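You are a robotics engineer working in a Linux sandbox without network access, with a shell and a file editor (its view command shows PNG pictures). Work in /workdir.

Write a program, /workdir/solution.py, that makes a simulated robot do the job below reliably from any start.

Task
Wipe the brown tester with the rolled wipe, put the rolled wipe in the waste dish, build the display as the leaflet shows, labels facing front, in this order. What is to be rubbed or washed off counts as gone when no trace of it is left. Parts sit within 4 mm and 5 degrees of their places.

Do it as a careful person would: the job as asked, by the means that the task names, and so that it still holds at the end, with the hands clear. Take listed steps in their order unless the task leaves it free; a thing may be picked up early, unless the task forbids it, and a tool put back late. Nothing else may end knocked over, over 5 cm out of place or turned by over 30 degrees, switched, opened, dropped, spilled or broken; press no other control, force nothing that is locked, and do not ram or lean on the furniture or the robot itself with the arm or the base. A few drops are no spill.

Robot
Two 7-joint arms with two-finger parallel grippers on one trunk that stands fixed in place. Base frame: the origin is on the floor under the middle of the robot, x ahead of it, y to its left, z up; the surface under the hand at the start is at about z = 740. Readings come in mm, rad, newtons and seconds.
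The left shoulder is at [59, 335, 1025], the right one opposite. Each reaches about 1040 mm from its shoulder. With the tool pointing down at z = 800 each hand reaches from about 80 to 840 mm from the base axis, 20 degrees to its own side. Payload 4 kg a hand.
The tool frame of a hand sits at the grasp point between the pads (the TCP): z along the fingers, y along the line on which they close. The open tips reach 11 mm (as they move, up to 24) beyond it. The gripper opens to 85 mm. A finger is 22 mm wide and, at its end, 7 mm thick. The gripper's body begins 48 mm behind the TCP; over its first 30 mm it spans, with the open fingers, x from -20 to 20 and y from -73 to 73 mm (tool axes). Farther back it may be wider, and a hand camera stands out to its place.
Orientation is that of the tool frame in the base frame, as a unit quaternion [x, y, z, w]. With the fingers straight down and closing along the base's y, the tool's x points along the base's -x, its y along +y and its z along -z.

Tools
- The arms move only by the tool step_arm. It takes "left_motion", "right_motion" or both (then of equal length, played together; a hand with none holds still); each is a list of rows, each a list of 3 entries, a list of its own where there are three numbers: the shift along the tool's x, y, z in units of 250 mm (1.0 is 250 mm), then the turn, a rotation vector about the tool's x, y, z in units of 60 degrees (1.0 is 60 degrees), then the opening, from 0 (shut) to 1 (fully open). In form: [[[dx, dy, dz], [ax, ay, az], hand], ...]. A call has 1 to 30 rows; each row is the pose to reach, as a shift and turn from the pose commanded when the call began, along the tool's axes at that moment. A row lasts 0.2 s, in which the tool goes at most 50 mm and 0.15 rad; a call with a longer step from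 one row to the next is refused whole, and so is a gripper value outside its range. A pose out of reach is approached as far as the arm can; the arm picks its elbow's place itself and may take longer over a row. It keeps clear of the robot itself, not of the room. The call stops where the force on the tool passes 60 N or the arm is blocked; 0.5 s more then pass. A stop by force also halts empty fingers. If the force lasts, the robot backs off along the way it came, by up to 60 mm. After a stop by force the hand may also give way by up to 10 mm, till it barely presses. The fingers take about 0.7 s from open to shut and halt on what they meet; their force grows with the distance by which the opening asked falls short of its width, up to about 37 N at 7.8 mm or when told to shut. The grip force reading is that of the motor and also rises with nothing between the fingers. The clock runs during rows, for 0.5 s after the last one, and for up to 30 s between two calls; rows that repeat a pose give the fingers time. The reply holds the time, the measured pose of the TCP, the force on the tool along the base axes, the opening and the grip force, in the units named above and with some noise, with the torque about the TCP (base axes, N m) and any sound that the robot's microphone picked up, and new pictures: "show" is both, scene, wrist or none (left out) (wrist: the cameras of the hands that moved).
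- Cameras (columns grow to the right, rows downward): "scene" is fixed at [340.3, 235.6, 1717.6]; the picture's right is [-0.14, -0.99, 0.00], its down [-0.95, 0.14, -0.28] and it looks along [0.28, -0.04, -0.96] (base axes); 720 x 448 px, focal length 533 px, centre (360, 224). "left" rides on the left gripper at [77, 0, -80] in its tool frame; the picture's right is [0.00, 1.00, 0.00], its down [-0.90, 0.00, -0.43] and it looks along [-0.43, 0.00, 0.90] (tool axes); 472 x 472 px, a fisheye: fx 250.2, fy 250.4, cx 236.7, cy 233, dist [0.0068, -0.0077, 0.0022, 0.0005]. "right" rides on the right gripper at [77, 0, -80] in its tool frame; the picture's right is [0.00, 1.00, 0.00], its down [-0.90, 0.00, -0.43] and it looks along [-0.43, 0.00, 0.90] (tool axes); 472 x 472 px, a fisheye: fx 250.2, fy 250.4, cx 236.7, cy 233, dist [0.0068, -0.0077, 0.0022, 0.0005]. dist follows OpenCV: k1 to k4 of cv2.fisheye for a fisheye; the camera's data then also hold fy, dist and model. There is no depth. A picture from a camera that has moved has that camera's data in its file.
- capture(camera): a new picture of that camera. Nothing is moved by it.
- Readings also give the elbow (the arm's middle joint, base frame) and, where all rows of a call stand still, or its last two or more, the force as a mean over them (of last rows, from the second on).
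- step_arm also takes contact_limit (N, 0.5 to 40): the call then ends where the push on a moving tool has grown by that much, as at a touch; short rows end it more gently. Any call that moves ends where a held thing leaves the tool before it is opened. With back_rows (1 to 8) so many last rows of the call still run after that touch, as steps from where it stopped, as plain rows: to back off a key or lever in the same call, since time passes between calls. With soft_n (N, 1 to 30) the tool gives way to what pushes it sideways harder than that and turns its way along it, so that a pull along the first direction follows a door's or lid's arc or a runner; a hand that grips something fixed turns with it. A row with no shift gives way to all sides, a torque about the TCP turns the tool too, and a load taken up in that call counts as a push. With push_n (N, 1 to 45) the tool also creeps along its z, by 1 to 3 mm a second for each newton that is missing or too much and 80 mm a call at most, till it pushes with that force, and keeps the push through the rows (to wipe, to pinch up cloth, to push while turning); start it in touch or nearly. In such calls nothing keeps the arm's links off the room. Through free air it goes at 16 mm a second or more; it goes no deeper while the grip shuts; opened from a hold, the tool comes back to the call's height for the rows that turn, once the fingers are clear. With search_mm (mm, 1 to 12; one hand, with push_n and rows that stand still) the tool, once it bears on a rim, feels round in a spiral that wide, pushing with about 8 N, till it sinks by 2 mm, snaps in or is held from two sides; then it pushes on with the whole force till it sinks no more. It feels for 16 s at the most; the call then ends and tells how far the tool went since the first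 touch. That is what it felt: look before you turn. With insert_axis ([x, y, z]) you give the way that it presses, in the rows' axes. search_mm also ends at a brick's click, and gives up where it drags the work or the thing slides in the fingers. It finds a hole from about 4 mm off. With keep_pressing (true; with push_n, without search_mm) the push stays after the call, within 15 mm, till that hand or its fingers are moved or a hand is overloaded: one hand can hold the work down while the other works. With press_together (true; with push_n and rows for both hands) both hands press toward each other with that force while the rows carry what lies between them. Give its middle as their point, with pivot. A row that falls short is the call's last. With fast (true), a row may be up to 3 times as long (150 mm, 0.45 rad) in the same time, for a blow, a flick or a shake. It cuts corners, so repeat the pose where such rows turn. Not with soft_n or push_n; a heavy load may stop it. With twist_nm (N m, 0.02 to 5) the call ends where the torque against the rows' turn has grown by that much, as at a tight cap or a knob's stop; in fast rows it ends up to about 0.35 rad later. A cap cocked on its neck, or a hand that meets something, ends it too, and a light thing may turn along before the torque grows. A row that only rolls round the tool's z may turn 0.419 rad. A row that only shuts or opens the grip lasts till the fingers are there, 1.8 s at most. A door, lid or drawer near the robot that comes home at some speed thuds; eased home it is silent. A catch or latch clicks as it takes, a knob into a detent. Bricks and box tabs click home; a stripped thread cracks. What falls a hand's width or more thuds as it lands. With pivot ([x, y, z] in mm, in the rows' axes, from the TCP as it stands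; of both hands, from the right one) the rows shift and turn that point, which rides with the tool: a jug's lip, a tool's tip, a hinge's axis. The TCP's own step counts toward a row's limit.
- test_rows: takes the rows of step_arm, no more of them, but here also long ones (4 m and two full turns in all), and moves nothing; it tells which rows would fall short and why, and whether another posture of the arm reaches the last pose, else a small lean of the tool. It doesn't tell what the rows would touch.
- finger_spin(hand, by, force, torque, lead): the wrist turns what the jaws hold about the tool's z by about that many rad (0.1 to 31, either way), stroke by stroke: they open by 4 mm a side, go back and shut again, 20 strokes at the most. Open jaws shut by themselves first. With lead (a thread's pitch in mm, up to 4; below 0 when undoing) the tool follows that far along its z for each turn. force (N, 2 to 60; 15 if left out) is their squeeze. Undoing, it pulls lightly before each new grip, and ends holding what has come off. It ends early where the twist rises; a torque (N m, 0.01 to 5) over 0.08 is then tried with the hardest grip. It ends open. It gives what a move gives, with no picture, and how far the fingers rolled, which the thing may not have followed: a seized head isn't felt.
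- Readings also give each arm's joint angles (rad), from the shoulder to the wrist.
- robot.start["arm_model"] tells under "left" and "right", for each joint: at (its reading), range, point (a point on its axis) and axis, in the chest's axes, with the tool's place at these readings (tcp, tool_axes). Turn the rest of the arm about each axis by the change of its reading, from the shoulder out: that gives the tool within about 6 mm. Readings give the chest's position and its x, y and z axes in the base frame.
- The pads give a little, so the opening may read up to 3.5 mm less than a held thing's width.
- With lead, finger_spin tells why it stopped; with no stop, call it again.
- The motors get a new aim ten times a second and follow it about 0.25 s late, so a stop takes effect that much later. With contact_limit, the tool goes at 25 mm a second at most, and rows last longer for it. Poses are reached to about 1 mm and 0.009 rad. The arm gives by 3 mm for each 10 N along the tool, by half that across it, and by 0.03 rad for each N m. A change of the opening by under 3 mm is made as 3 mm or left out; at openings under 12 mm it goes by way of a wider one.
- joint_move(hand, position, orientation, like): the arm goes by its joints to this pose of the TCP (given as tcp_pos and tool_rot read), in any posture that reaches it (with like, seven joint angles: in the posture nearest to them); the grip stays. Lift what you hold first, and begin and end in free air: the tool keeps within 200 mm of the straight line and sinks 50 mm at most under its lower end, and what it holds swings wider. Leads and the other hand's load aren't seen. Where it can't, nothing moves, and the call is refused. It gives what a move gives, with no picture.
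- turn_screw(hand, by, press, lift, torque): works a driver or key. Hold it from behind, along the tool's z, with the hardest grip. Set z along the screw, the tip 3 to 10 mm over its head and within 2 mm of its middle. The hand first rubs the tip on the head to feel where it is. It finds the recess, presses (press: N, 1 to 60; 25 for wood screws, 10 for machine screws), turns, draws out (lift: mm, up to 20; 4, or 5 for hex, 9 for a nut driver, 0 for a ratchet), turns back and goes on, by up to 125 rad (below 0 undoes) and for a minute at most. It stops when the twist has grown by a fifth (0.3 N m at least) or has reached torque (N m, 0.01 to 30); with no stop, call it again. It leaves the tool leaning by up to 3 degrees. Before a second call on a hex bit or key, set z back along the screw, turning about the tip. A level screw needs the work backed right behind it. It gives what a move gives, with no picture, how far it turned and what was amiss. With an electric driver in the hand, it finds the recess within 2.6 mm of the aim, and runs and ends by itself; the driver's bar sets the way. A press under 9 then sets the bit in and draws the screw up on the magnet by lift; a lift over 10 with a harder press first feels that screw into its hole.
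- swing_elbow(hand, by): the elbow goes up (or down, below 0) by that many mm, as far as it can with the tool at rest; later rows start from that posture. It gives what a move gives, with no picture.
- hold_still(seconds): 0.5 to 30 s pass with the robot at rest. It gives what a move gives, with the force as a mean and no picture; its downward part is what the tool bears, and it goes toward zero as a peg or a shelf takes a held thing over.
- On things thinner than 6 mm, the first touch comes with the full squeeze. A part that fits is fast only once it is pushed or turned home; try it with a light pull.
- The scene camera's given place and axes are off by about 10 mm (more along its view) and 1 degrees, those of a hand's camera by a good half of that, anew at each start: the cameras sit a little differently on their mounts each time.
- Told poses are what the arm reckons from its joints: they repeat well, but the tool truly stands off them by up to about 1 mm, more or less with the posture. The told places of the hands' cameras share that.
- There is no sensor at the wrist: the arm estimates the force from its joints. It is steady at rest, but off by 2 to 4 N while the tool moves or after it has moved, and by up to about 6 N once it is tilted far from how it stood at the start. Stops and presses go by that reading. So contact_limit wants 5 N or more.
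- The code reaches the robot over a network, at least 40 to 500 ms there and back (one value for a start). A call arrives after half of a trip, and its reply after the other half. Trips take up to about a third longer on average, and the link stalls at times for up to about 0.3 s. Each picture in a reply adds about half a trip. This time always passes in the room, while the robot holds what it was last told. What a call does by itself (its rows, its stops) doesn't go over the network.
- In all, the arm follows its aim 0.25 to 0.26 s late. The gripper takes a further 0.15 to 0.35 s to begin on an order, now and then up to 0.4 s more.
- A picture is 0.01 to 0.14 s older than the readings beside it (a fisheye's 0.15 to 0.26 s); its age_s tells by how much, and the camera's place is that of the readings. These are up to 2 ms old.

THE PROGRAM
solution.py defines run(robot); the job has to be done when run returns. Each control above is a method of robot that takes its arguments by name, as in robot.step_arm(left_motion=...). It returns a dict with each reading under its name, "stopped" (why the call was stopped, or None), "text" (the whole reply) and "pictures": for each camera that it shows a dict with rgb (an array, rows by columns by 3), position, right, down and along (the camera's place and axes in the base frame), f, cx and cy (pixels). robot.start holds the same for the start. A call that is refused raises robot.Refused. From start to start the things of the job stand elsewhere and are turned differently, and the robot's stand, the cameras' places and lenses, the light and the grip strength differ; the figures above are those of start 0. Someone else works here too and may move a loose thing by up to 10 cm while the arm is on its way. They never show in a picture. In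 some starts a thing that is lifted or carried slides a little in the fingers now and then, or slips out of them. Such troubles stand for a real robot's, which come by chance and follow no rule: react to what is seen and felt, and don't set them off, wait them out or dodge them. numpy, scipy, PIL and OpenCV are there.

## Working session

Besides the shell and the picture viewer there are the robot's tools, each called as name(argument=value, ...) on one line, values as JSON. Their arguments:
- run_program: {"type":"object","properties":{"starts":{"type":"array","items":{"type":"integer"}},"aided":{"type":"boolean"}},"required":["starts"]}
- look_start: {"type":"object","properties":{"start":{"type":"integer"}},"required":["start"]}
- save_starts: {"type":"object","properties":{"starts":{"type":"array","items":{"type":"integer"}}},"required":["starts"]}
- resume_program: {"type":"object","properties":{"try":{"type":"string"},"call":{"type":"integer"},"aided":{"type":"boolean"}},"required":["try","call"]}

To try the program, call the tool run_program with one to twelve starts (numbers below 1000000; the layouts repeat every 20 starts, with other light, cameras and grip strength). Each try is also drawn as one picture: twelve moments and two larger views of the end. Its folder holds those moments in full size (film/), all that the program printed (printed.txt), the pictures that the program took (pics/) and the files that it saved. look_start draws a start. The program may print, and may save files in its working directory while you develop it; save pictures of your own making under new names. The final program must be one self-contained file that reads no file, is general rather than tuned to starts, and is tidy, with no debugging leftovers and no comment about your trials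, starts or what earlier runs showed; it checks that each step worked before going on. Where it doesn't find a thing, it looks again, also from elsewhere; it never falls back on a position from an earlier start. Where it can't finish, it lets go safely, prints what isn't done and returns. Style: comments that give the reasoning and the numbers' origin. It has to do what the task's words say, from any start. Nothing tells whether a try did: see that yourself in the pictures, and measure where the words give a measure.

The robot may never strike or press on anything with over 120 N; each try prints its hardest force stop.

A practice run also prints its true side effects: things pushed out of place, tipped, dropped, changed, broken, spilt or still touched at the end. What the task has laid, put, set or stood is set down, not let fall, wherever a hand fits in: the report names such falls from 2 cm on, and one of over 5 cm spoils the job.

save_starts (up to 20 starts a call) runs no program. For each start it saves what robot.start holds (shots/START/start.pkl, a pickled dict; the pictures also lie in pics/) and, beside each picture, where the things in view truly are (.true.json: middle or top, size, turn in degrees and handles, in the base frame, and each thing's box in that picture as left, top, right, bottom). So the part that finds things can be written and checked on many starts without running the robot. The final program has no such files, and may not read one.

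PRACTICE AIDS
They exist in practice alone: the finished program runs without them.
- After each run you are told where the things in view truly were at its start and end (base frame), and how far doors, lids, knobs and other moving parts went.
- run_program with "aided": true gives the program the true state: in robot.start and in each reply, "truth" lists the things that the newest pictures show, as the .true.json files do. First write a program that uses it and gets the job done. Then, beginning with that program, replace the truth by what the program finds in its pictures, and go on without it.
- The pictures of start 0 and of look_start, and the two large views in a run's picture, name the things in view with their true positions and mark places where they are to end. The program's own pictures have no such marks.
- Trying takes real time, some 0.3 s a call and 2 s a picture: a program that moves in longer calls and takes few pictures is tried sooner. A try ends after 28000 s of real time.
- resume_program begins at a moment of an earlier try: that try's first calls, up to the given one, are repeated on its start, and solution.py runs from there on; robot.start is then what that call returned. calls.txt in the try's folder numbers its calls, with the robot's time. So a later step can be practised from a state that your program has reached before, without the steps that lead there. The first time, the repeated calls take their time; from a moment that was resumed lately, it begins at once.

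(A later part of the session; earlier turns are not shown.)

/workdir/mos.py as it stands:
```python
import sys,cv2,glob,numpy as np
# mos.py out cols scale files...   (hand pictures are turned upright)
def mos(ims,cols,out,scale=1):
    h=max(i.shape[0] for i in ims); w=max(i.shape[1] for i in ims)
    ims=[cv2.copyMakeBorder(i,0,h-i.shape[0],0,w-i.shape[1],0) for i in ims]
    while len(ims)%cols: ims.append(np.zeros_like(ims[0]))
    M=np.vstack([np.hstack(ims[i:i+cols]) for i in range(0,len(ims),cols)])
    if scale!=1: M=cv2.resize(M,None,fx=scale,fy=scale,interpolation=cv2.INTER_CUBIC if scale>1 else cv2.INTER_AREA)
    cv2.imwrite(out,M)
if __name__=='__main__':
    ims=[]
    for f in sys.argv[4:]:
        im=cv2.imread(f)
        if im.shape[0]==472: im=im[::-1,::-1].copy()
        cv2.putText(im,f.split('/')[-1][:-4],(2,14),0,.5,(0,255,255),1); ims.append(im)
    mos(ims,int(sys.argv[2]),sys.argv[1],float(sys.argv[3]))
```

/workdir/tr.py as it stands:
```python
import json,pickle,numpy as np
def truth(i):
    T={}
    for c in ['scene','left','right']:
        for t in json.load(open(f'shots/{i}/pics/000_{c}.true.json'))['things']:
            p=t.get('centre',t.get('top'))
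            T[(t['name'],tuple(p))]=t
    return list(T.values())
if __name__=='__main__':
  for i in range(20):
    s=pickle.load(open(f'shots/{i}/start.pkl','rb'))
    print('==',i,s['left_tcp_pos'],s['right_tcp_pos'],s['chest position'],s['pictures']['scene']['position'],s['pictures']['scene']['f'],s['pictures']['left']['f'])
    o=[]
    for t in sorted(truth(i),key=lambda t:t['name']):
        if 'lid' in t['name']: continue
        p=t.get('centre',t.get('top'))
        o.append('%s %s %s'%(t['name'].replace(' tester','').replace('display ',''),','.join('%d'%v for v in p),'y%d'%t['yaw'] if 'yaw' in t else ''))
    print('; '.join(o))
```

```bash
cd /workdir; cat src/e_finder.py
```

```text
# ---------------------------------------------------------------------------
# Finding the things and keeping track of them.
# ---------------------------------------------------------------------------

FOUND = 0.42  # over several pictures a shape has a support of 0.5 and more on its thing, 0.2 to 0.4 elsewhere
STANDING, SLOTTED = (3, 3, 0.3, 0.1, 0.1, 6), (3, 3, 0.3, 3, 0.1, 3)  # spreads, see Fit
HUES = {"pink": 353, "teal": 170, "orange": 27}
# Where the holders and the dish are on the parts' board, as seen from the header.
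BOARD = {"first cheek": (CHEEK, -45, -49.5), "second cheek": (CHEEK, 45, -97), "rail": (RAIL, 0, -144.5),
         "dish": (DISH, 30, -198.5)}
# Each label has a patch that differs between front and back (a barcode, a fruit, beans): colour
# channel, heights, angles, heights of a plain band, and the log ratio above which it is the back.
MARKS = {"pink": (1, (74, 78, 82), (-21, -17, 17, 21), (91, 94), 0.45),
         "teal": (0, (79, 81, 83), (-21, -17, 17, 21), (91, 94), 0.45),
         "orange": (2, (55, 58, 61), (-6, 0, 6), (44, 46), -0.35),
         "grey": (1, (66, 68, 70), (-19, -15, 15, 19), (78, 82), 0.33),
         "brown": (2, (38, 40, 42), (-18, 0, 18), (52, 55), -0.16)}


class Finder(Mover):
    """Looks with the hand cameras: the right one serves the tray, the left one the parts' board."""

    def __init__(self, robot):
        super().__init__(robot)
        self.mounts = {arm.name: Pose() for arm in self.arms}

    def snap(self, arm):
        """A picture is up to 0.26 s old, so it is taken after a row at rest."""
        picture = self.call("step_arm", show="wrist", **arm.motion([np.zeros(6)]))["pictures"][arm.name]
        view = View(arm.name, picture, [(arm.pose, hand_boxes(arm.gap)), *self.other(arm).solids()], self.mounts)
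        view.told += arm.bias
        return view

    def look(self, arm, points, bearing, elevation, distance, swings=(0, 20, -20, 45, -45)):
        """A picture of some points, from as near to the given side as the arm gets."""
        middle, other = points.mean(0), self.other(arm)
        solids = [(pose, boxes) for pose, boxes in self.solids(arm)
                  if clearance([Pose()], points, [(pose, boxes)])[0] > 1 or pose is other.pose]
        poses, costs = [], []
        for swing, rise in itertools.product(swings, (0, 12, 25)):
            back = turn(Z, bearing + swing) @ turn(Y, -elevation - rise) @ X
            eye = middle + distance * back
            loss = (swing / 40) ** 2 + (rise / 20) ** 2 + 4 * (1 - in_sight(eye, points, solids).mean())
            for share, yaw in itertools.product((0, 0.4, 0.7, 1), range(0, 360, 30)):
                R = turn(unit(np.cross(Z, back)), (90 - elevation - rise) * share) @ turn(Z, yaw) @ DOWN
                pose = arm.within_reach(Pose(eye - R @ CAMERA_AT, R))
                # The picture is free of the fingers from 30 degrees before to 15 behind the tool's z.
                ray = pose.local(middle) - CAMERA_AT
                off = (np.degrees(np.arctan2(ray[:2], ray[2])) - (-8, 0)) / (18, 25)
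                poses.append(pose)
                costs.append(loss + off @ off + np.linalg.norm(arm.aim.offset(pose)[3:]) / 4)
        costs = np.array(costs) + 5 * arm.strain(poses)
        for k in np.argsort(costs)[:150]:
            if costs[k] < 9 and self.gaps(arm, [poses[k]])[0] > 25:
                with contextlib.suppress(NoWay):
                    self.travel(arm, poses[k])
                    return self.snap(arm)
        raise NoWay(f"the {arm.name} camera can't be brought to see {middle.round()}")

    def sweep(self, arm):
        """Six pictures of the arm's own half of the table, from over 100 mm above everything."""
        views, middle = [], 135 + 295 * arm.side
        self.park(self.other(arm))
        for x, y, camera_turn, lean in ((520, 190, 90, 0), (570, 20, 80, 5), (540, -160, 90, 10),
                                        (600, -30, 0, 5), (560, -100, -80, 10), (450, 40, -90, 20)):
            point = np.array([x, middle + y * arm.side, 1000.0])
            self.travel(arm, arm.within_reach(Pose(point, arm.leaning(point, camera_turn * arm.side, lean))))
            views.append(self.snap(arm))
        return views

    def calibrated_sweep(self, arm, base=None):
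        """A sweep, and pictures of the base with the hand turned three ways to calibrate the camera."""
        for _ in range(3):
            views = self.sweep(arm)
            if base is None:
                base = search(BASE, views, (640, 100, TABLE), (150, 300), np.arange(-178, 0, 4), 1, cell=3)[0][0]
            for camera_turn in (-100, 0, 100):
                R = arm.leaning(base.p, camera_turn * arm.side, 20)
                self.travel(arm, arm.within_reach(Pose(base.p - R @ (CAMERA_AT + (-55, 0, 295)), R)))
                views.append(self.snap(arm))
            mount, base, sightings = calibrate(views, base)
            if sightings >= 3:
                self.mounts[arm.name] = mount
                return views, base
            base = None
        raise Trouble("the display's base was not found")

    def confirmed(self, shape, views, guesses, skip=()):
        """Those guesses that fit the pictures and keep off the known things, best first."""
        spread, solids = SLOTTED if isinstance(shape, Plate) else STANDING, self.solids(skip=skip)
        chosen = []
        for fit in sorted((Fit(shape, guess, views, spread, solids) for guess in guesses), key=lambda fit: -fit.support):
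            if fit.support > FOUND and fit.count > 40 and clearance([fit.pose], [[0, 0, 8]], solids)[0] > 5:
                chosen.append(Thing(None, shape, fit.pose, spread))
                chosen[-1].views = list(views)
                solids.append((fit.pose, shape.boxes))
        return chosen

    def seek(self, shape, views, centre, reach, keep, skip=()):
        radius = np.linalg.norm(shape.level_edges()[0][:, :2], axis=1).max()
        yaws = np.arange(-180, 180 if shape is CHEEK else 0, min(250 / radius, 15))
        found = search(shape, views, centre, reach, yaws, keep, self.solids(skip=skip))
        return self.confirmed(shape, views, [pose for pose, _ in found], skip)

    def enter(self, names, candidates):
        if len(candidates) < len(names):
            raise Trouble(f"not found: {', '.join(names)}")
        for name, thing in zip(names, candidates):
            thing.name, self.things[name] = name, thing

    def colour(self, thing, views, heights):
        seen = [skin_colour(thing.shape, thing.pose, view, heights, range(0, 360, 20), self.solids(skip=[thing]))
                for view in views]
        return np.average([colour for colour, _ in seen], 0, [weight + 1e-9 for _, weight in seen])

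    def find_tray_things(self, views):
        centre, reach = (650, self.things["base"].pose.p[1] - 290, TRAY), (190, 260)
        tall = self.seek(TALL, views, centre, reach, 7)[:3]
        hues = [360 * colorsys.rgb_to_hsv(*self.colour(thing, views, (100, 105, 110)))[0] for thing in tall]
        order = min(itertools.permutations(range(len(tall))),
                    key=lambda ks: sum(abs(wrap(hues[k] - hue)) for k, hue in zip(ks, HUES.values())))
        self.enter(HUES, [tall[k] for k in order])
        # The grey tester has a dark lid, the brown one a cream lid.
        short = self.seek(SHORT, views, centre, reach, 8)[:2]
        self.enter(("grey", "brown"), sorted(short, key=lambda thing: self.colour(thing, views, (112, 114)).sum()))
        self.enter(["wipe"], self.seek(WIPE, views, centre, reach, 6))

    def find_board_things(self, views):
        """The parts are packed with their print toward the robot."""
        self.enter(["header"], self.seek(HEADER, views, (650, self.things["base"].pose.p[1] + 310, TRAY), (190, 260), 3))
        header = self.things["header"].pose
        for name, (shape, x, y) in BOARD.items():
            place = standing(*header.p, header.yaw) * standing(x, y, 0, 0)
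            guesses = [place * standing(0, dy, 0, yaw) for dy in (0, 3, -3) for yaw in (0, 180)[:1 + (shape is CHEEK)]]
            self.enter([name], self.confirmed(shape, views, guesses) or self.seek(shape, views, place.p, (110, 110), 25))

    def survey(self):
        unseen = box((460, 900), 1000, (0, 900))  # nothing on the table is taller than 160 mm
        self.room.append(unseen)
        right_views, right_base = self.calibrated_sweep(self.right)
        left_views, base = self.calibrated_sweep(self.left, right_base)
        # The arms reckon up to 3 mm apart; the left one's frame is made the common one.
        self.right.bias = base.p - right_base.p
        self.right.aim += self.right.bias
        self.right.pose += self.right.bias
        for view in right_views:
            view.told += self.right.bias
        self.things["base"] = Thing("base", BASE, base, STANDING)
        for arm, views, find in ((self.left, left_views, self.find_board_things),
                                 (self.right, right_views, self.find_tray_things)):
            for tries_left in (2, 1, 0):
                known = dict(self.things)
                try:
                    find(views)
                    break
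                except Trouble:
                    if not tries_left:
                        raise
                    self.things = known
                    views = self.sweep(arm) + [self.look(arm, np.array([[650, 135 + 295 * arm.side, 800.0]]), bearing, 55, 320)
                                               for bearing in (130 + 15 * tries_left, 230 - 15 * tries_left)]
        self.room.pop()

    def refit(self, thing, views, spread=None):
        """Whether new pictures show the thing about where it is thought to be; its pose is refined."""
        spread, solids = spread or thing.spread, self.solids(skip=[thing])
        fit = Fit(thing.shape, thing.pose, views, spread, solids)
        if fit.support < thing.least_support or fit.count < 20:
            return False
        if thing.views and np.linalg.norm(fit.pose.p - thing.pose.p) < 4:
            views = thing.views[-9:] + views
            fit = Fit(thing.shape, thing.pose, views, spread, solids, (2, 1.5, 1, 1))
        thing.pose, thing.views = fit.pose, views
        return True

    def views_of(self, arm, thing, distance=280):
        middle = np.array([thing.pose.p + 50 * Z])
        bearing = azimuth(-arm.outward(thing.pose.p))
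        return [self.look(arm, middle, bearing + swing, elevation, distance)
                for swing, elevation in ((-65, 55), (0, 65), (65, 55))]

    def nearest_arm(self, thing):
        return self.left if thing.pose.p[1] > 60 else self.right

    def find_again(self, thing):
        """Looks for a thing that is not where it was, first nearby, then farther out."""
        arm = self.nearest_arm(thing)
        self.park(self.other(arm))
        views = self.views_of(arm, thing)
        if Fit(thing.shape, thing.pose, views, thing.spread, self.solids(skip=[thing])).support > FOUND:
            self.refit(thing, views)
            thing.least_support *= 0.8  # a false alarm: in this light its edges are faint
            return
        for reach in (115, 250):
            for level in (TRAY, TABLE):
                found = self.seek(thing.shape, views, (*thing.pose.p[:2], level), (reach, reach), 10, [thing])
                if found:
                    thing.pose, thing.views, thing.facing = found[0].pose, views, 0
                    return
            views += self.sweep(arm)
        raise Trouble(f"the {thing.name} can't be found")

    def read_label(self, thing, views):
        """Adds the pictures' evidence on which side is the front, and turns the pose to match."""
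        channel, heights, angles, plain, limit = MARKS[thing.name]
        for view, side in itertools.product(views, (1, -1)):
            (mark, a), (band, b) = (skin_colour(thing.shape, thing.pose, view, rows, np.add(angles, -90 * side),
                                                self.solids(skip=[thing])) for rows in (heights, plain))
            if min(a, b) > 0.2:
                thing.facing += side * min(a, b) * np.clip((limit - np.log(mark[channel] / band[channel])) / 0.2, -1, 1)
        if thing.facing < 0:
            thing.pose, thing.facing = thing.pose.turned(turn(Z, 180)), -thing.facing

    def settle_label(self, thing):
        """Looks at the tester's wide sides until it is clear which one bears the label."""
        arm = self.nearest_arm(thing)
        for elevation in (35, 50, 25):
            for side in sorted((1, -1), key=lambda side: -side * thing.pose.R[0, 1]):
                if thing.facing > 0.6:
                    return
                _, heights, angles, plain, _ = MARKS[thing.name]
                patch = thing.shape.surface(np.array([*heights, *plain])[:, None], np.add(angles, -90 * side))
                with contextlib.suppress(NoWay):
                    self.park(self.other(arm))
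                    view = self.look(arm, thing.pose.at(patch.reshape(-1, 3)), azimuth(-side * thing.pose.R[:, 1]),
                                     elevation, 200)
                    if not self.refit(thing, [view]):
                        raise Moved(thing)
                    self.read_label(thing, [view])
```

```bash
cd /workdir; cat src/f_job.py src/z_debug.py dry.py
```

```text
# ---------------------------------------------------------------------------
# Picking and placing.
# ---------------------------------------------------------------------------

PINCH = np.array([0, 0, 12.0])  # the middle of the pads, in tool axes
EDGE_ON = (0.3, 2, 0.3, 2, 0.1, 2)  # seen from the hand above it, a plate shows only how it stands sideways
STRIP_X = 512  # between the table's edge and the base


class Grip:
    """The tool's pose in a thing's axes, the width gripped and the opening to come in with."""

    def __init__(self, point, yaw, tilt, width, play, cost):
        R = turn(Z, yaw) @ DOWN @ turn(Y, tilt)
        self.pose, self.width, self.opening = Pose(point - R @ PINCH, R), width, width + play
        self.cost = cost + (tilt / 35) ** 2


def grips_for(shape):
    """Plates are taken by their faces near the top edge, testers by their caps."""
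    tilts = (0, 12, -12, 24, -24, 36, -36)
    if isinstance(shape, Plate):
        spots = {CHEEK: [(28, 99)], HEADER: [(x, 97) for x in (0, 25, -25, 50, -50)],
                 RAIL: [(x, 31) for x in (0, 25, -25)]}[shape]
        return [Grip(np.array([x, 0, z]), yaw, tilt, shape.thickness, 9.5, (x / 60) ** 2)
                for x, z in spots for yaw in (0, 180) for tilt in tilts]
    z = shape.height - 12
    width, depth = 2 * np.array(shape.halves(z))
    return [Grip(z * Z, yaw, tilt, *((width, 16, 0) if yaw % 180 else (depth, 18, 0.3)))
            for yaw in (0, 90, 180, 270) for tilt in tilts]


class Builder(Finder):
    """Carries things from where they are to where they belong."""

    def grip_costs(self, arm, thing, pose, grips):
        """How awkward each grip is with the thing at that pose; infinite where it won't do."""
        tools = [pose * grip.pose for grip in grips]
        costs = np.maximum(arm.strain(tools), arm.strain([tool + 20 * Z for tool in tools]))
        solids = [(Pose(), self.room), *self.solids(skip=[thing])]
        for k in np.isfinite(costs).nonzero()[0]:
            gap = clearance([tools[k], tools[k] + 25 * Z], hand_points(grips[k].opening), solids).min()
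            costs[k] += grips[k].cost / 2 + 3 * max(1 - gap / 14, 0) ** 2 if gap > 2 else np.inf
        return costs

    def plan(self, thing, goal):
        """The arm, grip and destination of the next carry.

        Where no grip serves both here and at the goal, the thing is first stood on the
        strip of table before the base, turned so that it can be gripped anew.
        """
        grips = grips_for(thing.shape)

        def costs_at(pose):
            return np.array([self.grip_costs(arm, thing, pose, grips) for arm in self.arms])

        here, there = costs_at(thing.pose), costs_at(goal)
        options = [((here + there).min(), here + there, goal)]
        if options[0][0] > 3 and isinstance(thing.shape, Oval):
            for y, yaw in itertools.product(self.things["base"].pose.p[1] + (0, 70, -70), range(0, 360, 30)):
                stop = standing(STRIP_X, y, TABLE, yaw)
                if clearance([stop], skin_points(thing.shape.boxes), self.solids(skip=[thing]))[0] > 8:
                    between = costs_at(stop)
                    options.append(((here + between).min() + (between + there).min() + 2, here + between, stop))
        cost, costs, destination = min(options, key=lambda option: option[0])
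        if np.isinf(cost):
            raise Trouble(f"no grip takes the {thing.name} to its place")
        arm, grip = np.unravel_index(costs.argmin(), costs.shape)
        return self.arms[arm], grips[grip], destination

    def pick(self, arm, thing, grip):
        """Looks from above and again before the fingers shut, in case the thing was moved."""
        self.park(self.other(arm))
        arm.opening = grip.opening
        for rise in (60, 0):
            tool = arm.within_reach(thing.pose * grip.pose + rise * Z)
            if rise:
                self.travel(arm, tool)
            else:
                self.move(arm, tool, 20)
            if isinstance(thing.shape, Plate):
                thing.views = []
            if not self.refit(thing, [self.snap(arm)], EDGE_ON if isinstance(thing.shape, Plate) else None):
                self.withdraw(arm, 60 - rise)
                raise Moved(thing)
        self.settle(arm, thing.pose * grip.pose)
        self.set_opening(arm, 0)
        if not -4.5 < arm.gap - grip.width < 3:  # the pads give by up to 3.5 mm
            self.set_opening(arm, grip.opening)
            self.withdraw(arm, 60)
            raise Moved(thing)
        arm.load, arm.hold, arm.grip = thing, grip.pose.inverse(), grip
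        self.move(arm, arm.within_reach(arm.aim + 22 * thing.pose.R[:, 2]), 10)

    def withdraw(self, arm, rise):
        self.play({arm: [arm.within_reach(row) for row in straight(arm.aim, arm.aim + rise * Z, 15)]})

    def release(self, arm):
        arm.load = None
        self.set_opening(arm, arm.grip.opening)
        self.withdraw(arm, 60)

    def anchored(self, view):
        """The view, shifted by the mm or so that it takes to agree with the base's known place."""
        base = self.things["base"]
        fit = Fit(BASE, base.pose, [view], (2, 2, 1, 0.2, 0.2, 0.2), self.solids(skip=[base]))
        if fit.count > 80:
            if fit.support < base.least_support:
                raise Moved(base)
            view.told = base.pose * fit.pose.inverse() * view.told
        return view

    def refit_from_two_sides(self, arm, thing, spread):
        """Refits a thing at the display on a picture of each hand.

        The other hand sees a plate's face, or a tester from the front and its own side.
        """
        other = self.other(arm)
        if isinstance(thing.shape, Oval):
            side = self.look(other, thing.pose.at(thing.shape.skin[::6, ::12].reshape(-1, 3)), 180 - 45 * other.side, 30, 270)
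        else:
            normal = thing.pose.R[:, 1] * -np.sign(thing.pose.R[:, 1] @ (1, -other.side, 0))
            swing, elevation = (20 * other.side, 35) if thing.shape is CHEEK else (0, 22)
            side = self.look(other, thing.pose.at(thing.shape.edges[0]), azimuth(normal) + swing, elevation, 260)
        thing.views = []
        return self.refit(thing, [self.anchored(side), self.anchored(self.snap(arm))], spread)

    def gauge(self, arm):
        """Measures how the load sits in the fingers; it can slide and turn between the pads."""
        thing = arm.load
        closing = np.abs(arm.hold.R[1])  # in the thing's axes
        spread = np.r_[4 - 3.3 * closing, 0.3 + 4 * closing] + (0, 0, 0, 0, 0, 0.7 * isinstance(thing.shape, Oval))
        if not self.refit_from_two_sides(arm, thing, tuple(spread)):
            raise Trouble(f"the {thing.name} is not seen in the fingers")
        arm.hold = arm.pose.inverse() * thing.pose

    def place(self, arm, goal, entry):
        """Lowers the load into its place by touch; `entry` is the depth of the way in."""
        thing = arm.load

        def tool(shift):
            return (goal + shift) * arm.hold.inverse()

        self.travel(arm, tool((entry + 12) * Z))
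        self.gauge(arm)
        for x, y in ((0, 0), (0, 1), (0, -1), (1.5, 0), (-1.5, 0), (0, 2), (0, -2)):
            shift = goal.R @ (x, y, 0)
            self.settle(arm, tool(shift + (entry + 4) * Z), 10)
            self.move(arm, tool(shift - 8 * Z), 8, contact_limit=8)
            if thing.pose.p[2] < goal.p[2] + 3.5:
                return self.release(arm)
        raise Trouble(f"the {thing.name} won't go in")

    def inspect(self, arm, thing, goal):
        """How far the thing is off its place, in mm and degrees."""
        if not self.refit_from_two_sides(arm, thing, (3, 3, 3, 3, 3, 3)):
            raise Moved(thing)
        middle = np.mean(thing.shape.boxes, (0, 1))
        return np.linalg.norm(thing.pose.at(middle) - goal.at(middle)), np.degrees(np.linalg.norm(goal.offset(thing.pose)[3:]))

    def install(self, name, seat, entry):
        """Brings a part to its seat (a pose in the base's axes), trying again where a step fails."""
        thing = self.things[name]
        for _ in range(7):
            try:
                goal = self.things["base"].pose * seat
                holder = next((arm for arm in self.arms if arm.load), None)
                if not holder:
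                    if name in MARKS:
                        self.settle_label(thing)
                    holder, grip, destination = self.plan(thing, goal)
                    self.pick(holder, thing, grip)
                self.place(holder, destination, entry if destination.p[2] > TABLE else 0)
                distance, angle = self.inspect(holder, thing, goal)
                if distance < 3.8 and angle < 4:
                    return
            except Dropped as dropped:
                self.call("hold_still", seconds=2)
                dropped.thing.pose = standing(*dropped.thing.pose.p[:2], TRAY, dropped.thing.pose.yaw)
                self.find_again(dropped.thing)
            except Moved as moved:
                self.find_again(moved.thing)
        raise Trouble(f"the {name} doesn't come to sit in its place")

    def build(self):
        self.install("first cheek", standing(SLOT_X, 0, 9.3, 90), 12)
        self.install("second cheek", standing(-SLOT_X, 0, 9.3, 90), 12)
        self.install("header", standing(0, 52, 98.5, 0), 36)
        self.install("rail", standing(0, -52, 26, 0), 28)
        for name, (x, y) in POCKETS.items():
            self.install(name, standing(x, y, (STEP if y > 0 else DECK) - 7, 0), 7)


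def run(robot):
    job = Builder(robot)
    job.survey()
    job.build()


# ---- development only ----
import pickle, sys, traceback
_LOG, _PICS, _S = open("log.txt", "w"), [], {"t": 0, "n": 0, "truth": {}, "job": None, "snd": set()}
np.set_printoptions(precision=1, suppress=True, linewidth=200)
def _log(*a): print("%6.1f #%d" % (_S["t"], _S["n"]), *a, file=_LOG, flush=True)
def _stack(): return [f.name for f in traceback.extract_stack()[:-2] if "solution" in f.filename and not f.name.startswith("_") and f.name != "run"]
def _pp(p): return "(%.1f %.1f %.1f y%.1f t%.1f)" % (*p.p, p.yaw, p.tilt)
def _d(a, b): return a.offset(b) * np.array([1, 1, 1, 57.3, 57.3, 57.3])
_call0 = Mover.call
def _call(self, control, **k):
    _S["job"] = self; _S["n"] += 1
    try: r = _call0(self, control, **k)
    except Dropped as e:
        _log("DROPPED", e.thing.name, "/".join(_stack()[-4:]), [a.pose.p for a in self.arms]); raise
    except self.robot.Refused as e:
        _S["n"] -= 1; _log("REFUSED", control, e); raise
    _S["t"] = r["time"]
    odd = [l for l in r["text"].split("\n") if not l.startswith(("time", "left_", "right_", "chest", "left joints", "right joints", "picture", "truth")) and l.strip()]
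    if "show" not in k:
        hs = [a for a in self.arms if f"{a.name}_motion" in k or k.get("hand") == a.name]
        _log(" ", "/".join(_stack()[-3:-1]), control if control != "step_arm" else "", {q: v for q, v in k.items() if "motion" not in q and control == "step_arm"} or "",
             *["%s%d %s o%.1f F%s q%s" % (a.name[0].upper(), len(k.get(f"{a.name}_motion", [])), a.pose.p, a.gap, a.force, a.joints) for a in hs], " | ".join(o[:260] for o in odd))
    tr = r.get("truth"); tr = tr.get("things", []) if isinstance(tr, dict) else tr or []
    _S["last_truth"] = tr
    for t in tr:
        if "centre" in t and "lid" not in t["name"] and "board" not in t["name"] and "cheek" not in t["name"]:
            old = _S["truth"].get(t["name"]); _S["truth"][t["name"]] = t
            if old and np.linalg.norm(np.subtract(old["centre"], t["centre"])) > 2.5 or old and abs(wrap(old.get("yaw", 0) - t.get("yaw", 0))) > 4:
                _log("    TRUTH", t["name"], old["centre"], old.get("yaw"), "->", t["centre"], t.get("yaw"), "tilt", t.get("tilt"))
    return r
Mover.call = _call
_snap0 = Finder.snap
def _snap(self, arm):
    v = _snap0(self, arm); st = _stack()
    _PICS.append(dict(v.lens, cam=arm.name, tag="/".join(st), t=_S["t"], n=_S["n"], told=(v.told.p, v.told.R), mount=(self.mounts[arm.name].p, self.mounts[arm.name].R),
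                      hands=[(a.pose.p, a.pose.R, float(a.gap)) for a in (arm, self.other(arm))], things={n: (t.pose.p, t.pose.R) for n, t in self.things.items()}, truth=_S["last_truth"]))
    v.k = len(_PICS) - 1; _log("  pic", v.k, arm.name); return v
Finder.snap = _snap
_fit0 = Fit.__init__
def _fit(self, shape, guess, views, *a, **k):
    _fit0(self, shape, guess, views, *a, **k); st = _stack()
    if st[-1] not in ("calibrate", "<listcomp>", "seek"):
        nm = [n for n, v in globals().items() if v is shape]
        _log("  FIT", "/".join(st[-2:]), nm[0] if nm else "?", [v.k for v in views], "sup %.2f n %d" % (self.support, self.count), _pp(self.pose), "d", _d(guess, self.pose))
Fit.__init__ = _fit
def _trace(cls, name, show):
    f = getattr(cls, name)
    def _g(self, *a, **k):
        try: r = f(self, *a, **k)
        except Exception as e:
            _log("EXC in", name, type(e).__name__, e); raise
        s = show(self, r, *a, **k)
        if s: _log(name.upper(), s)
        return r
    setattr(cls, name, _g)
_trace(Finder, "survey", lambda s, r: "bias %s " % s.right.bias + " ".join(n + _pp(t.pose) for n, t in s.things.items()))
_trace(Finder, "seek", lambda s, r, *a, **k: " ".join(_pp(t.pose) for t in r) or "nothing")
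_trace(Finder, "find_again", lambda s, r, t: t.name + _pp(t.pose))
_trace(Finder, "read_label", lambda s, r, t, v: "%s %.2f yaw %.0f" % (t.name, t.facing, t.pose.yaw))
_trace(Builder, "plan", lambda s, r, t, g, *a, **k: "%s %s tilt %.0f width %.0f -> %s" % (t.name, r[0].name, 180 - r[1].pose.tilt, r[1].width, _pp(r[2])))
_trace(Builder, "gauge", lambda s, r, a: "slide %s" % _d(a.grip.pose, a.hold.inverse()))
_trace(Builder, "inspect", lambda s, r, a, t, g, *_: "%s %s off %s" % (t.name, np.array(r), _d(g, t.pose)))
_trace(Builder, "install", lambda s, r, n, *a: n + " done")
for _n in ("pick", "place"): _trace(Builder, _n, lambda *a, **k: None)
_run0 = run
def run(robot):
    try: _run0(robot)
    except Exception:
        traceback.print_exc(file=_LOG); print(traceback.format_exc()[-90:])
    finally:
        _log("END"); pickle.dump(_PICS, open("pics.pkl", "wb"))
# dry run of the planning on true layouts: no pictures, ideal arms
import sys
from dev import *
BYS={0:170,1:170,2:20,3:20,4:20,5:220,6:20,7:20,8:20,9:120,10:120,11:70,12:70,13:170,14:20,15:170,16:120,17:20,18:20,19:20}
class Fake:
    class Refused(Exception): pass
    def __init__(s,i):
        s.start=pickle.load(open(f'shots/{i}/start.pkl','rb')); s.st=dict(s.start); s.st['text']=''; s.width={'left':0,'right':0}; s.calls=0; s.caps=0; s.flip={'left':False,'right':False}
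    def put(s,h,p):
        s.st[h+'_tcp_pos']=p.p; s.st[h+'_tool_rot']=Rotation.from_matrix(p.R).as_quat()
        a=getattr(s.job,h); q=a.postures([p],s.flip[h])[0]
        if abs(q[6]-s.st[h+'_joint angles'][6])>2.5 and s.st['time']>5 and not s.jump: print('  !! q7 wrap',h,p.p)
        if (np.abs(q)>JOINT_LIMITS).any() and s.st['time']>5: print('  !! limit',h,p.p,q)
        if a.stretch(p)>FULL_STRETCH+4: print('  !! reach',h,p.p,a.stretch(p))
        s.st[h+'_joint angles']=q; R3=Rotation.from_euler('ZYZ',q[:3]*((-1,1,1) if h=='left' else (1,1,-1))).as_matrix(); s.st[h+'_elbow']=a.shoulder+UPPER_ARM*R3[:,2]
    def step_arm(s,**k):
        s.calls+=1; s.caps+='show' in k; s.st['stopped']=None; s.jump=False
        for h in('left','right'):
            m=k.get(h+'_motion')
            if not m: continue
            assert len(m)<=30
            p0=Pose(s.st[h+'_tcp_pos'],Rotation.from_quat(s.st[h+'_tool_rot']).as_matrix()); pp=p0
            for r in m:
                p=p0.nudged(np.r_[np.array(r[0])*250,np.array(r[1])*np.pi/3]); d=pp.offset(p)
                if np.linalg.norm(d[:3])>50 or np.linalg.norm(d[3:])>.15: print('  !! ROW too long',h,d)
                pp=p; s.put(h,p)
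            if k.get('contact_limit'): s.put(h,pp+8*Z); s.st['stopped']='as was asked'
            s.st[h+'_opening']=max(m[-1][2]*85,s.width[h]); n=len(m)
        s.st['time']+=n*.2+.7
        return dict(s.st)
    def joint_move(s,hand,position,orientation,like):
        s.flip[hand]=like[5]<0; s.jump=True; s.st['stopped']=None
        s.put(hand,Pose(position,Rotation.from_quat(orientation).as_matrix())); s.st['time']+=5; return dict(s.st)
    def capture(s,camera): s.caps+=1; s.st['time']+=.5; s.st['stopped']=None; return dict(s.st)
    def hold_still(s,seconds): s.st['time']+=seconds; s.st['stopped']=None; return dict(s.st)
def setup(i,cls,verbose=True):
    class Dry(cls):
        def refit(s,thing,views,spread=None): return True
        def anchored(s,v): return v
        def read_label(s,thing,views): thing.facing+=1
        def pick(s,arm,thing,grip):
            s.robot.width[arm.name]=grip.width-.5; super().pick(arm,thing,grip)
        def release(s,arm): s.robot.width[arm.name]=0; super().release(arm)
        def plan(s,thing,goal):
            a,g,d=super().plan(thing,goal); t=np.degrees(np.arccos(-g.pose.R[2,2]))
            s.log.append('%s:%s%d%s%s'%(thing.name[:6],a.name[0].upper(),round(t),'' if d is goal else '>stage','/%.1f'%(s.grip_costs(a,thing,thing.pose,[g])+s.grip_costs(a,thing,d,[g]))[0])); return a,g,d
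    r=Fake(i); j=Dry(r); r.job=j; j.log=[]; T=things(i)
    H=T['header']; H=standing(*H.p,H.yaw)
    j.things['base']=Thing('base',BASE,standing(625,BYS[i],740,-90),STANDING)
    j.things['header']=Thing('header',HEADER,H*Pose((0,4.2,0),turn(X,3.4)),SLOTTED)
    for n,(sh,x,y) in BOARD.items(): j.things[n]=Thing(n,sh,H*Pose((x,y+3.5,0),turn(Z,CHEEK_YAW if sh is CHEEK else 0)),SLOTTED)
    for n in POCKETS: j.things[n]=Thing(n,TALL if n in HUES else SHORT,T[n],STANDING)
    j.things['wipe']=Thing('wipe',WIPE,T['wipe'],STANDING)
    return r,j
CHEEK_YAW=0
if __name__=='__main__':
  for i in map(int,sys.argv[1:]):
    r,j=setup(i,Builder); t=time.time()
    try:
        j.sweep(j.right); j.sweep(j.left); j.build()
    except Trouble as e: print('  TROUBLE',e)
    print(i,' '.join(j.log),'| t %d calls %d pics %d cpu %d'%(r.st['time'],r.calls,r.caps,time.time()-t))
```

```bash
cd /workdir; cat exp_wipe.py; cat dev.py; ls runs; ls runs/019*
```

```text
AL=30
PZ=[-5,0,5,15,25,45,63,75,85,120]; PA=[27,28,29.3,29.5,28.7,25.7,23.5,25,27.3,27.3]
def support(th,z):
    a=np.interp(z,PZ,PA); b=a*.58; t=np.radians(th)
    return (abs(b*np.cos(t))**1.6+abs(a*np.sin(t))**1.6)**(1/1.6)
def wiper(n,e,al=AL):
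    c,s=np.cos(np.radians(al)),np.sin(np.radians(al)); R=frame(c*e-s*n,c*n+s*e)
    return R,R@np.array([-11,0,24.])          # leading fingertip corner
def run(robot):
    b=Rb(robot)
    try: go(b,robot)
    finally: b.save()
def go(b,robot):
    V={4789:0,3424:1,5473:2,3354:3,5049:4,5505:5,3347:6,4761:7}[round(robot.start['left_tcp_pos'][0]*10)]
    lid,dl,passes,d,deep=[(0,0,12,1,.2),(0,0,10,0,.2),(4,1.5,8,.5,.2),(8,1.5,6,.5,.3),(16,1.5,10,1.5,.2),(8,-1,8,0,0),(16,0,8,1,.3),(12,4,10,1,0)][V]
    psi=45; S=np.array([510,110,740.]); H=116
    Rt=down(psi+180); Rs=down(psi,80)@rot(Z,180)
    b.jm('left',[450,400,1000],down(90,-30))
    b.jm('right',[528,-33,940],down(-90)); b.move('right',[528,-33,748+H],step=20,op=75,hold=2); print(b.grip('right',0))
    b.play({'right':b.through('right',[([528,-33,930],None),(S+Z*190,Rt),(S+Z*(H+10),Rt)],30)}); b.move('right',S+Z*H,step=5,hold=1); b.grip('right',85)
    b.play({'right':b.through('right',[(S+Z*230,Rt),([350,-330,1020],Rt)])})
    R,c=wiper(-Z,-Y); P=np.array([497,-146,755.])-c
    b.jm('left',[480,150,1050],R); b.move('left',P-R[:,2]*120,op=38); b.move('left',P,step=30,hold=1); t0=b.last['time']; print('wipe',b.grip('left',0))
    Rl,cl=wiper(-Z,rot(Z,psi)@-X); wait=S+[70,170,200]
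    b.play({'left':b.through('left',[(P-R[:,2]*130,R),([480,0,960],R),(wait,Rl)])})
    if lid:
        G=S+Z*72
        b.jm('right',G-Rs[:,2]*60+Z*170,Rs,np.array([.32,1.1,-.7,2.2,0.17,-1.3,.6])); b.move('right',G-Rs[:,2]*60); b.move('right',G,step=20,hold=1); print('side',b.grip('right',0))
        u=Rl[:,1]; top=S+Z*(117+dl)-cl
        P=b.through('left',[(top+Z*40,Rl),(top+Z*12,Rl),(top+Z*2,Rl)],35)
        for k in range(lid): P+=[(top+u*20*(-1)**k-Z*1.5,Rl)]*2
        r=b.play({'left':P+[(top,Rl)]*2}); print('lid',r['left_ft_force'],r['right_ft_force'],r['left_opening']); b.snap('right')
        b.play({'left':b.through('left',[(top+Z*40,Rl),(wait,Rl)])}); b.snap('right')
        b.grip('right',85); b.move('right',G-Rs[:,2]*60); b.move('right',G-Rs[:,2]*40+Z*160)
    T=rot(Z,psi-90)@rot(X,50); a=T@Z; n0=T@-Y; T=T@rot(Z,-15); n=T@-Y; e=T@X
    Rt=down(psi)@rot(Z,180)
    b.jm('right',S+Z*220,Rt,np.array([.5,1.03,-.74,.99,.63,1.32,-.33])); b.move('right',S+Z*H,step=20,hold=2); print('top',b.grip('right',0),b.last['right_joint angles'])
    foot=np.array([540,130,800.])
    def holder(th): return foot+a*H,rot(a,th)@frame(-n,-a)
    Rw,cw=wiper(n,e)
    def tip(th,z,off): return foot+a*z-n*(support(th,z)+off)-cw,Rw
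    b.play({'right':b.through('right',[(S+Z*(H+70),None),holder(0)]),'left':b.through('left',[(wait+[30,30,0],None),tip(0,50,110)])}); print(b.last['right_joint angles'])
    L=[];Hh=[]
    def add(th,z,off): L.append(tip(th,z,off)); Hh.append(holder(th))
    add(0,50,70); add(0,50,35); add(0,50,10)
    for th in [0,90,180,270]:
        wide=th%180==0; hi=100 if wide else 86
        zs=[0,0,32,64,hi,hi]
        if th: 
            for t in np.linspace(th-90,th,5)[1:]: add(t,4,d+1.5)
        else: add(0,4,d+2)
        for k in range(passes):
            for z in (zs[2:] if k%2==0 else zs[-3::-1]): add(th,z,d-(deep*k*(116-z)/116 if wide else 0))
            if k==0 and not wide:
                for j in range(passes//3):
                    for t in [15,30,10,-10,-30,-15,0]: add(th+t,86,d)
    add(270,10,20); add(270,10,50)
    print('rows',len(L)); t1=b.last['time']
    r=b.play({'left':L,'right':Hh}); print('rub time',b.last['time']-t1,r['left_opening'],r['right_opening'],r['right_joint angles'])
    R,c=wiper(-Z,rot(Z,24)@-Y); P=np.array([591,452,760.])-c
    b.play({'left':b.through('left',[(b.cmd['left'][0]+Z*70,None),(P+Z*170,R)])+[(P+Z*z,R) for z in (125,80,45,20,0)]}); b.grip('left',35); b.move('left',P+Z*170); print('cloth time',b.last['time']-t0); b.snap('left')
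    C=foot+a*55; b.open['left']=85; Rv=frame(e,n)@rot(Y,25.4); b.move('left',C-n*140-Rv@np.array([77,0,-80])-e*20,Rv)
    for k in range(7):
        b.move('right',*holder(270-45*k)); b.snap('left')
    b.move('left',wait+[0,150,50]); b.play({'right':b.through('right',[(S+Z*(H+70),Rt),(S+Z*(H+10),Rt)])}); b.snap('right'); b.move('right',S+Z*H,step=5,hold=1); b.grip('right',85); b.move('right',S+Z*170); b.snap('right')
import sys,pickle,json,glob,time
src=''.join(open(f).read() for f in sorted(glob.glob('/workdir/src/[a-h]_*.py')))
exec(src)
from mos import mos
from geo import gam
np.set_printoptions(precision=2,suppress=True,linewidth=170)
def load(path,opening=85):
    mounts={'left':Pose(),'right':Pose()}; V=[]
    for p in pickle.load(open(path,'rb')):
        t=Pose(*p['tcp']); v=View(p['cam'],p,[(t,hand_boxes(p.get('opening',opening)))],mounts); v.tag=p['tag']; v.tcp=t; V.append(v)
    return V,mounts
def draw(v,items,scale=2,solids=(),crop=None):
    im=cv2.resize(gam(np.ascontiguousarray(v.lens['rgb'][...,::-1])),None,fx=scale,fy=scale,interpolation=cv2.INTER_CUBIC); al=[]
    for sh,pose in items:
        P=pose.at(sh.outline(pose.local(v.camera.p))[0]); ok=v.sees(P,[*solids,(pose,sh.hiders)])
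        for u,o in zip(v.project(P),ok):
            if o: cv2.circle(im,tuple(int(a) for a in ((u+.5)*scale-.5)*16),int(16*.8),(255,0,255) ,-1,cv2.LINE_AA,4); al.append(u)
    if crop:
        c=((np.min(al,0)+np.max(al,0))/2*scale).astype(int) if al else np.array([236*scale]*2); im=cv2.copyMakeBorder(im,crop,crop,crop,crop,0)[c[1]:c[1]+2*crop,c[0]:c[0]+2*crop]
    return np.ascontiguousarray(im[::-1,::-1])
import re
BY={1:120,2:20,3:20,4:20,5:220,6:20,7:20,8:20,9:120,10:120}
def refine_shape(build,P,free,groups,spread,windows=(4,3,2,1.5,1,1,1),verbose=True,reg=.05):
    # groups: list of [pose, views, solids]
    P=dict(P)
    for window in windows:
        sh=build(P); alt=[build({**P,k:P[k]+1e-3}) for k in free]; H=np.eye(len(free))*reg; g=np.zeros(len(free)); sup=[]
        for G in groups:
            f=Fit(sh,G[0],G[1],spread,G[2],windows=(window,window)); pose=f.pose; sup.append(f.support); G[3:]=[pose]
            if spread[0]>5: G[0]=pose
            Js=[];Jp=[];o=[];c=[]
            for v in G[1]:
                eye=pose.local(v.camera.p); pts=sh.outline(eye)[0]; seen=v.sees(pose.at(pts),[*G[2],(pose,sh.hiders)])
                if not seen.any(): continue
                off,cr,sl=measure(sh,pose,v,G[2],window)
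                D=[]
                for a in alt:
                    q=a.outline(eye)[0]; D.append((q-pts)[seen]/1e-3 if q.shape==pts.shape else 0*pts[seen])
                D=np.array(D); D[np.abs(D)>20]=0
                Js.append(np.einsum('kni,ni->nk',D,sl[:,:3])); Jp.append(sl); o.append(off); c.append(cr)
            if not o: continue
            Js,Jp,o,c=map(np.concatenate,(Js,Jp,o,c)); w=c/(1+(2*o/window)**2)/window**2
            A=Jp.T@(Jp*w[:,None])+np.diag(np.r_[spread[:3],np.radians(spread[3:])]**-2.); B=Jp.T@(Js*w[:,None])
            H+=Js.T@(Js*w[:,None])-B.T@np.linalg.solve(A,B); g+=Js.T@(w*o)
        d=np.linalg.solve(H,g)
        for k,x in zip(free,d): P[k]+=float(np.clip(x,-3,3))
        if verbose: print(window,'support %.3f'%np.mean(sup),'step %.2f'%np.abs(d).max())
    print({k:round(P[k],2) for k in free}); print('sd',np.sqrt(np.diag(np.linalg.inv(H))))
    return P
from tr import truth
BY[1]=170
def calibrated(i,run='016'):
    V,M=load(f'runs/{run}_start{i}/pics.pkl'); f=f'v/mount{run}_{i}.pkl'
    import os
    if not os.path.exists(f):
        pickle.dump({h:(lambda m:(m[0].p,m[0].R,m[1].p))(calibrate([v for v in V if v.hand==h],standing(625,BY[i%20],740,-90))) for h in M},open(f,'wb'))
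    for h,m in pickle.load(open(f,'rb')).items():
        M[h]=Pose(*m[:2])
        for v in V:
            if v.hand==h: v.told=v.told+(np.array([625,BY[i%20],740])-m[2])
    return V
def things(i):
    o={}
    for t in truth(i):
        if 'centre' not in t or 'lid' in t['name']: continue
        n=t['name'].split()[-1 if 'tester' not in t['name'] and 'header' not in t['name'] else 0]
        if n=='wipe':
            c=np.array(t['own_corners']); o[n]=standing(*t['centre'][:2],748,azimuth(c[1]+c[2]-c[0]-c[3])); continue
        if n in o: n+='2'
        o[n]=standing(*t['centre'][:2],t['foot_top_z'][0],t['yaw'])
    return o
def rect(v,pose,xr,zr,res=4,plane='xz',at=0):
    a=np.arange(xr[0],xr[1],1/res)[None,:,None]; b=np.arange(zr[1],zr[0],-1/res)[:,None,None]
    P={'xz':a*X+b*Z+at*Y,'xy':a*X+b*Y+at*Z,'yz':a*Y+b*Z+at*X}[plane]
    return gam(cv2.remap(np.ascontiguousarray(v.lens['rgb'][...,::-1]),v.project(pose.at(P)).astype(np.float32),None,cv2.INTER_CUBIC))
from geo import grid
SHAPES=lambda n: {'base':BASE,'header':HEADER,'rail':RAIL,'dish':DISH,'wipe':WIPE}.get(n) or (CHEEK if 'cheek' in n else TALL if n in HUES else SHORT)
def pics(run):
    V=[]; P=pickle.load(open(f'runs/{run}/pics.pkl','rb')); last={p['cam']:Pose(*p['mount']) for p in P}
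    for k,p in enumerate(P):
        (a,b)=p['hands']; v=View(p['cam'],p,[(Pose(*a[:2]),hand_boxes(a[2])),(Pose(*b[:2]),hand_boxes(b[2])+WRIST_BOXES)],last)
        v.told=Pose(*p['told']); v.tag=p['tag']; v.k=k; v.tcp=Pose(*a[:2]); v.things={n:Pose(*q) for n,q in p['things'].items()}; v.truth=p['truth']; V.append(v)
    return V
def solids_of(v,skip=()): return [(p,SHAPES(n).boxes) for n,p in v.things.items() if n not in skip]
def anchor(v):
    b=v.things['base']; f=Fit(BASE,b,[v],(2,2,1,.2,.2,.2),solids_of(v,['base'])); v.told=b*f.pose.inverse()*v.told; return f
def ruler(im,xr,zr,res,step=10):
    im=np.ascontiguousarray(im)
    for x in range(int(np.ceil(xr[0]/step))*step,int(xr[1]),step):
        u=int((x-xr[0])*res); cv2.line(im,(u,0),(u,6),(0,255,255),1); cv2.putText(im,str(x),(u-8,16),0,.33,(0,255,255),1)
        for z in range(int(np.ceil(zr[0]/step))*step,int(zr[1]),step): cv2.circle(im,(u,int((zr[1]-z)*res)),1,(255,0,255),-1)
    for z in range(int(np.ceil(zr[0]/step))*step,int(zr[1]),step): cv2.putText(im,str(z),(0,int((zr[1]-z)*res)+3),0,.33,(0,255,255),1)
    return im
002_start5
003_start0
004_start0
005_start0
006_start0
007_start0
008_start0
010_start0
010_start20
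010_start40
010_start60
011_start0
011_start20
011_start40
011_start60
013_start0
013_start100
013_start120
013_start140
013_start20
013_start40
013_start60
013_start80
014_start0
014_start100
014_start120
014_start140
014_start20
014_start40
014_start60
014_start80
015_start40
016_start1
016_start10
016_start2
016_start3
016_start4
016_start5
016_start6
016_start7
016_start8
016_start9
017_start1
017_start2
017_start3
018_start1
019_start2
019_start5
runs/019_start2:
calls.txt
film
film.png
log.txt
pics
pics.pkl
printed.txt
solution.py

runs/019_start5:
calls.txt
film
film.png
log.txt
pics
pics.pkl
printed.txt
solution.py
```

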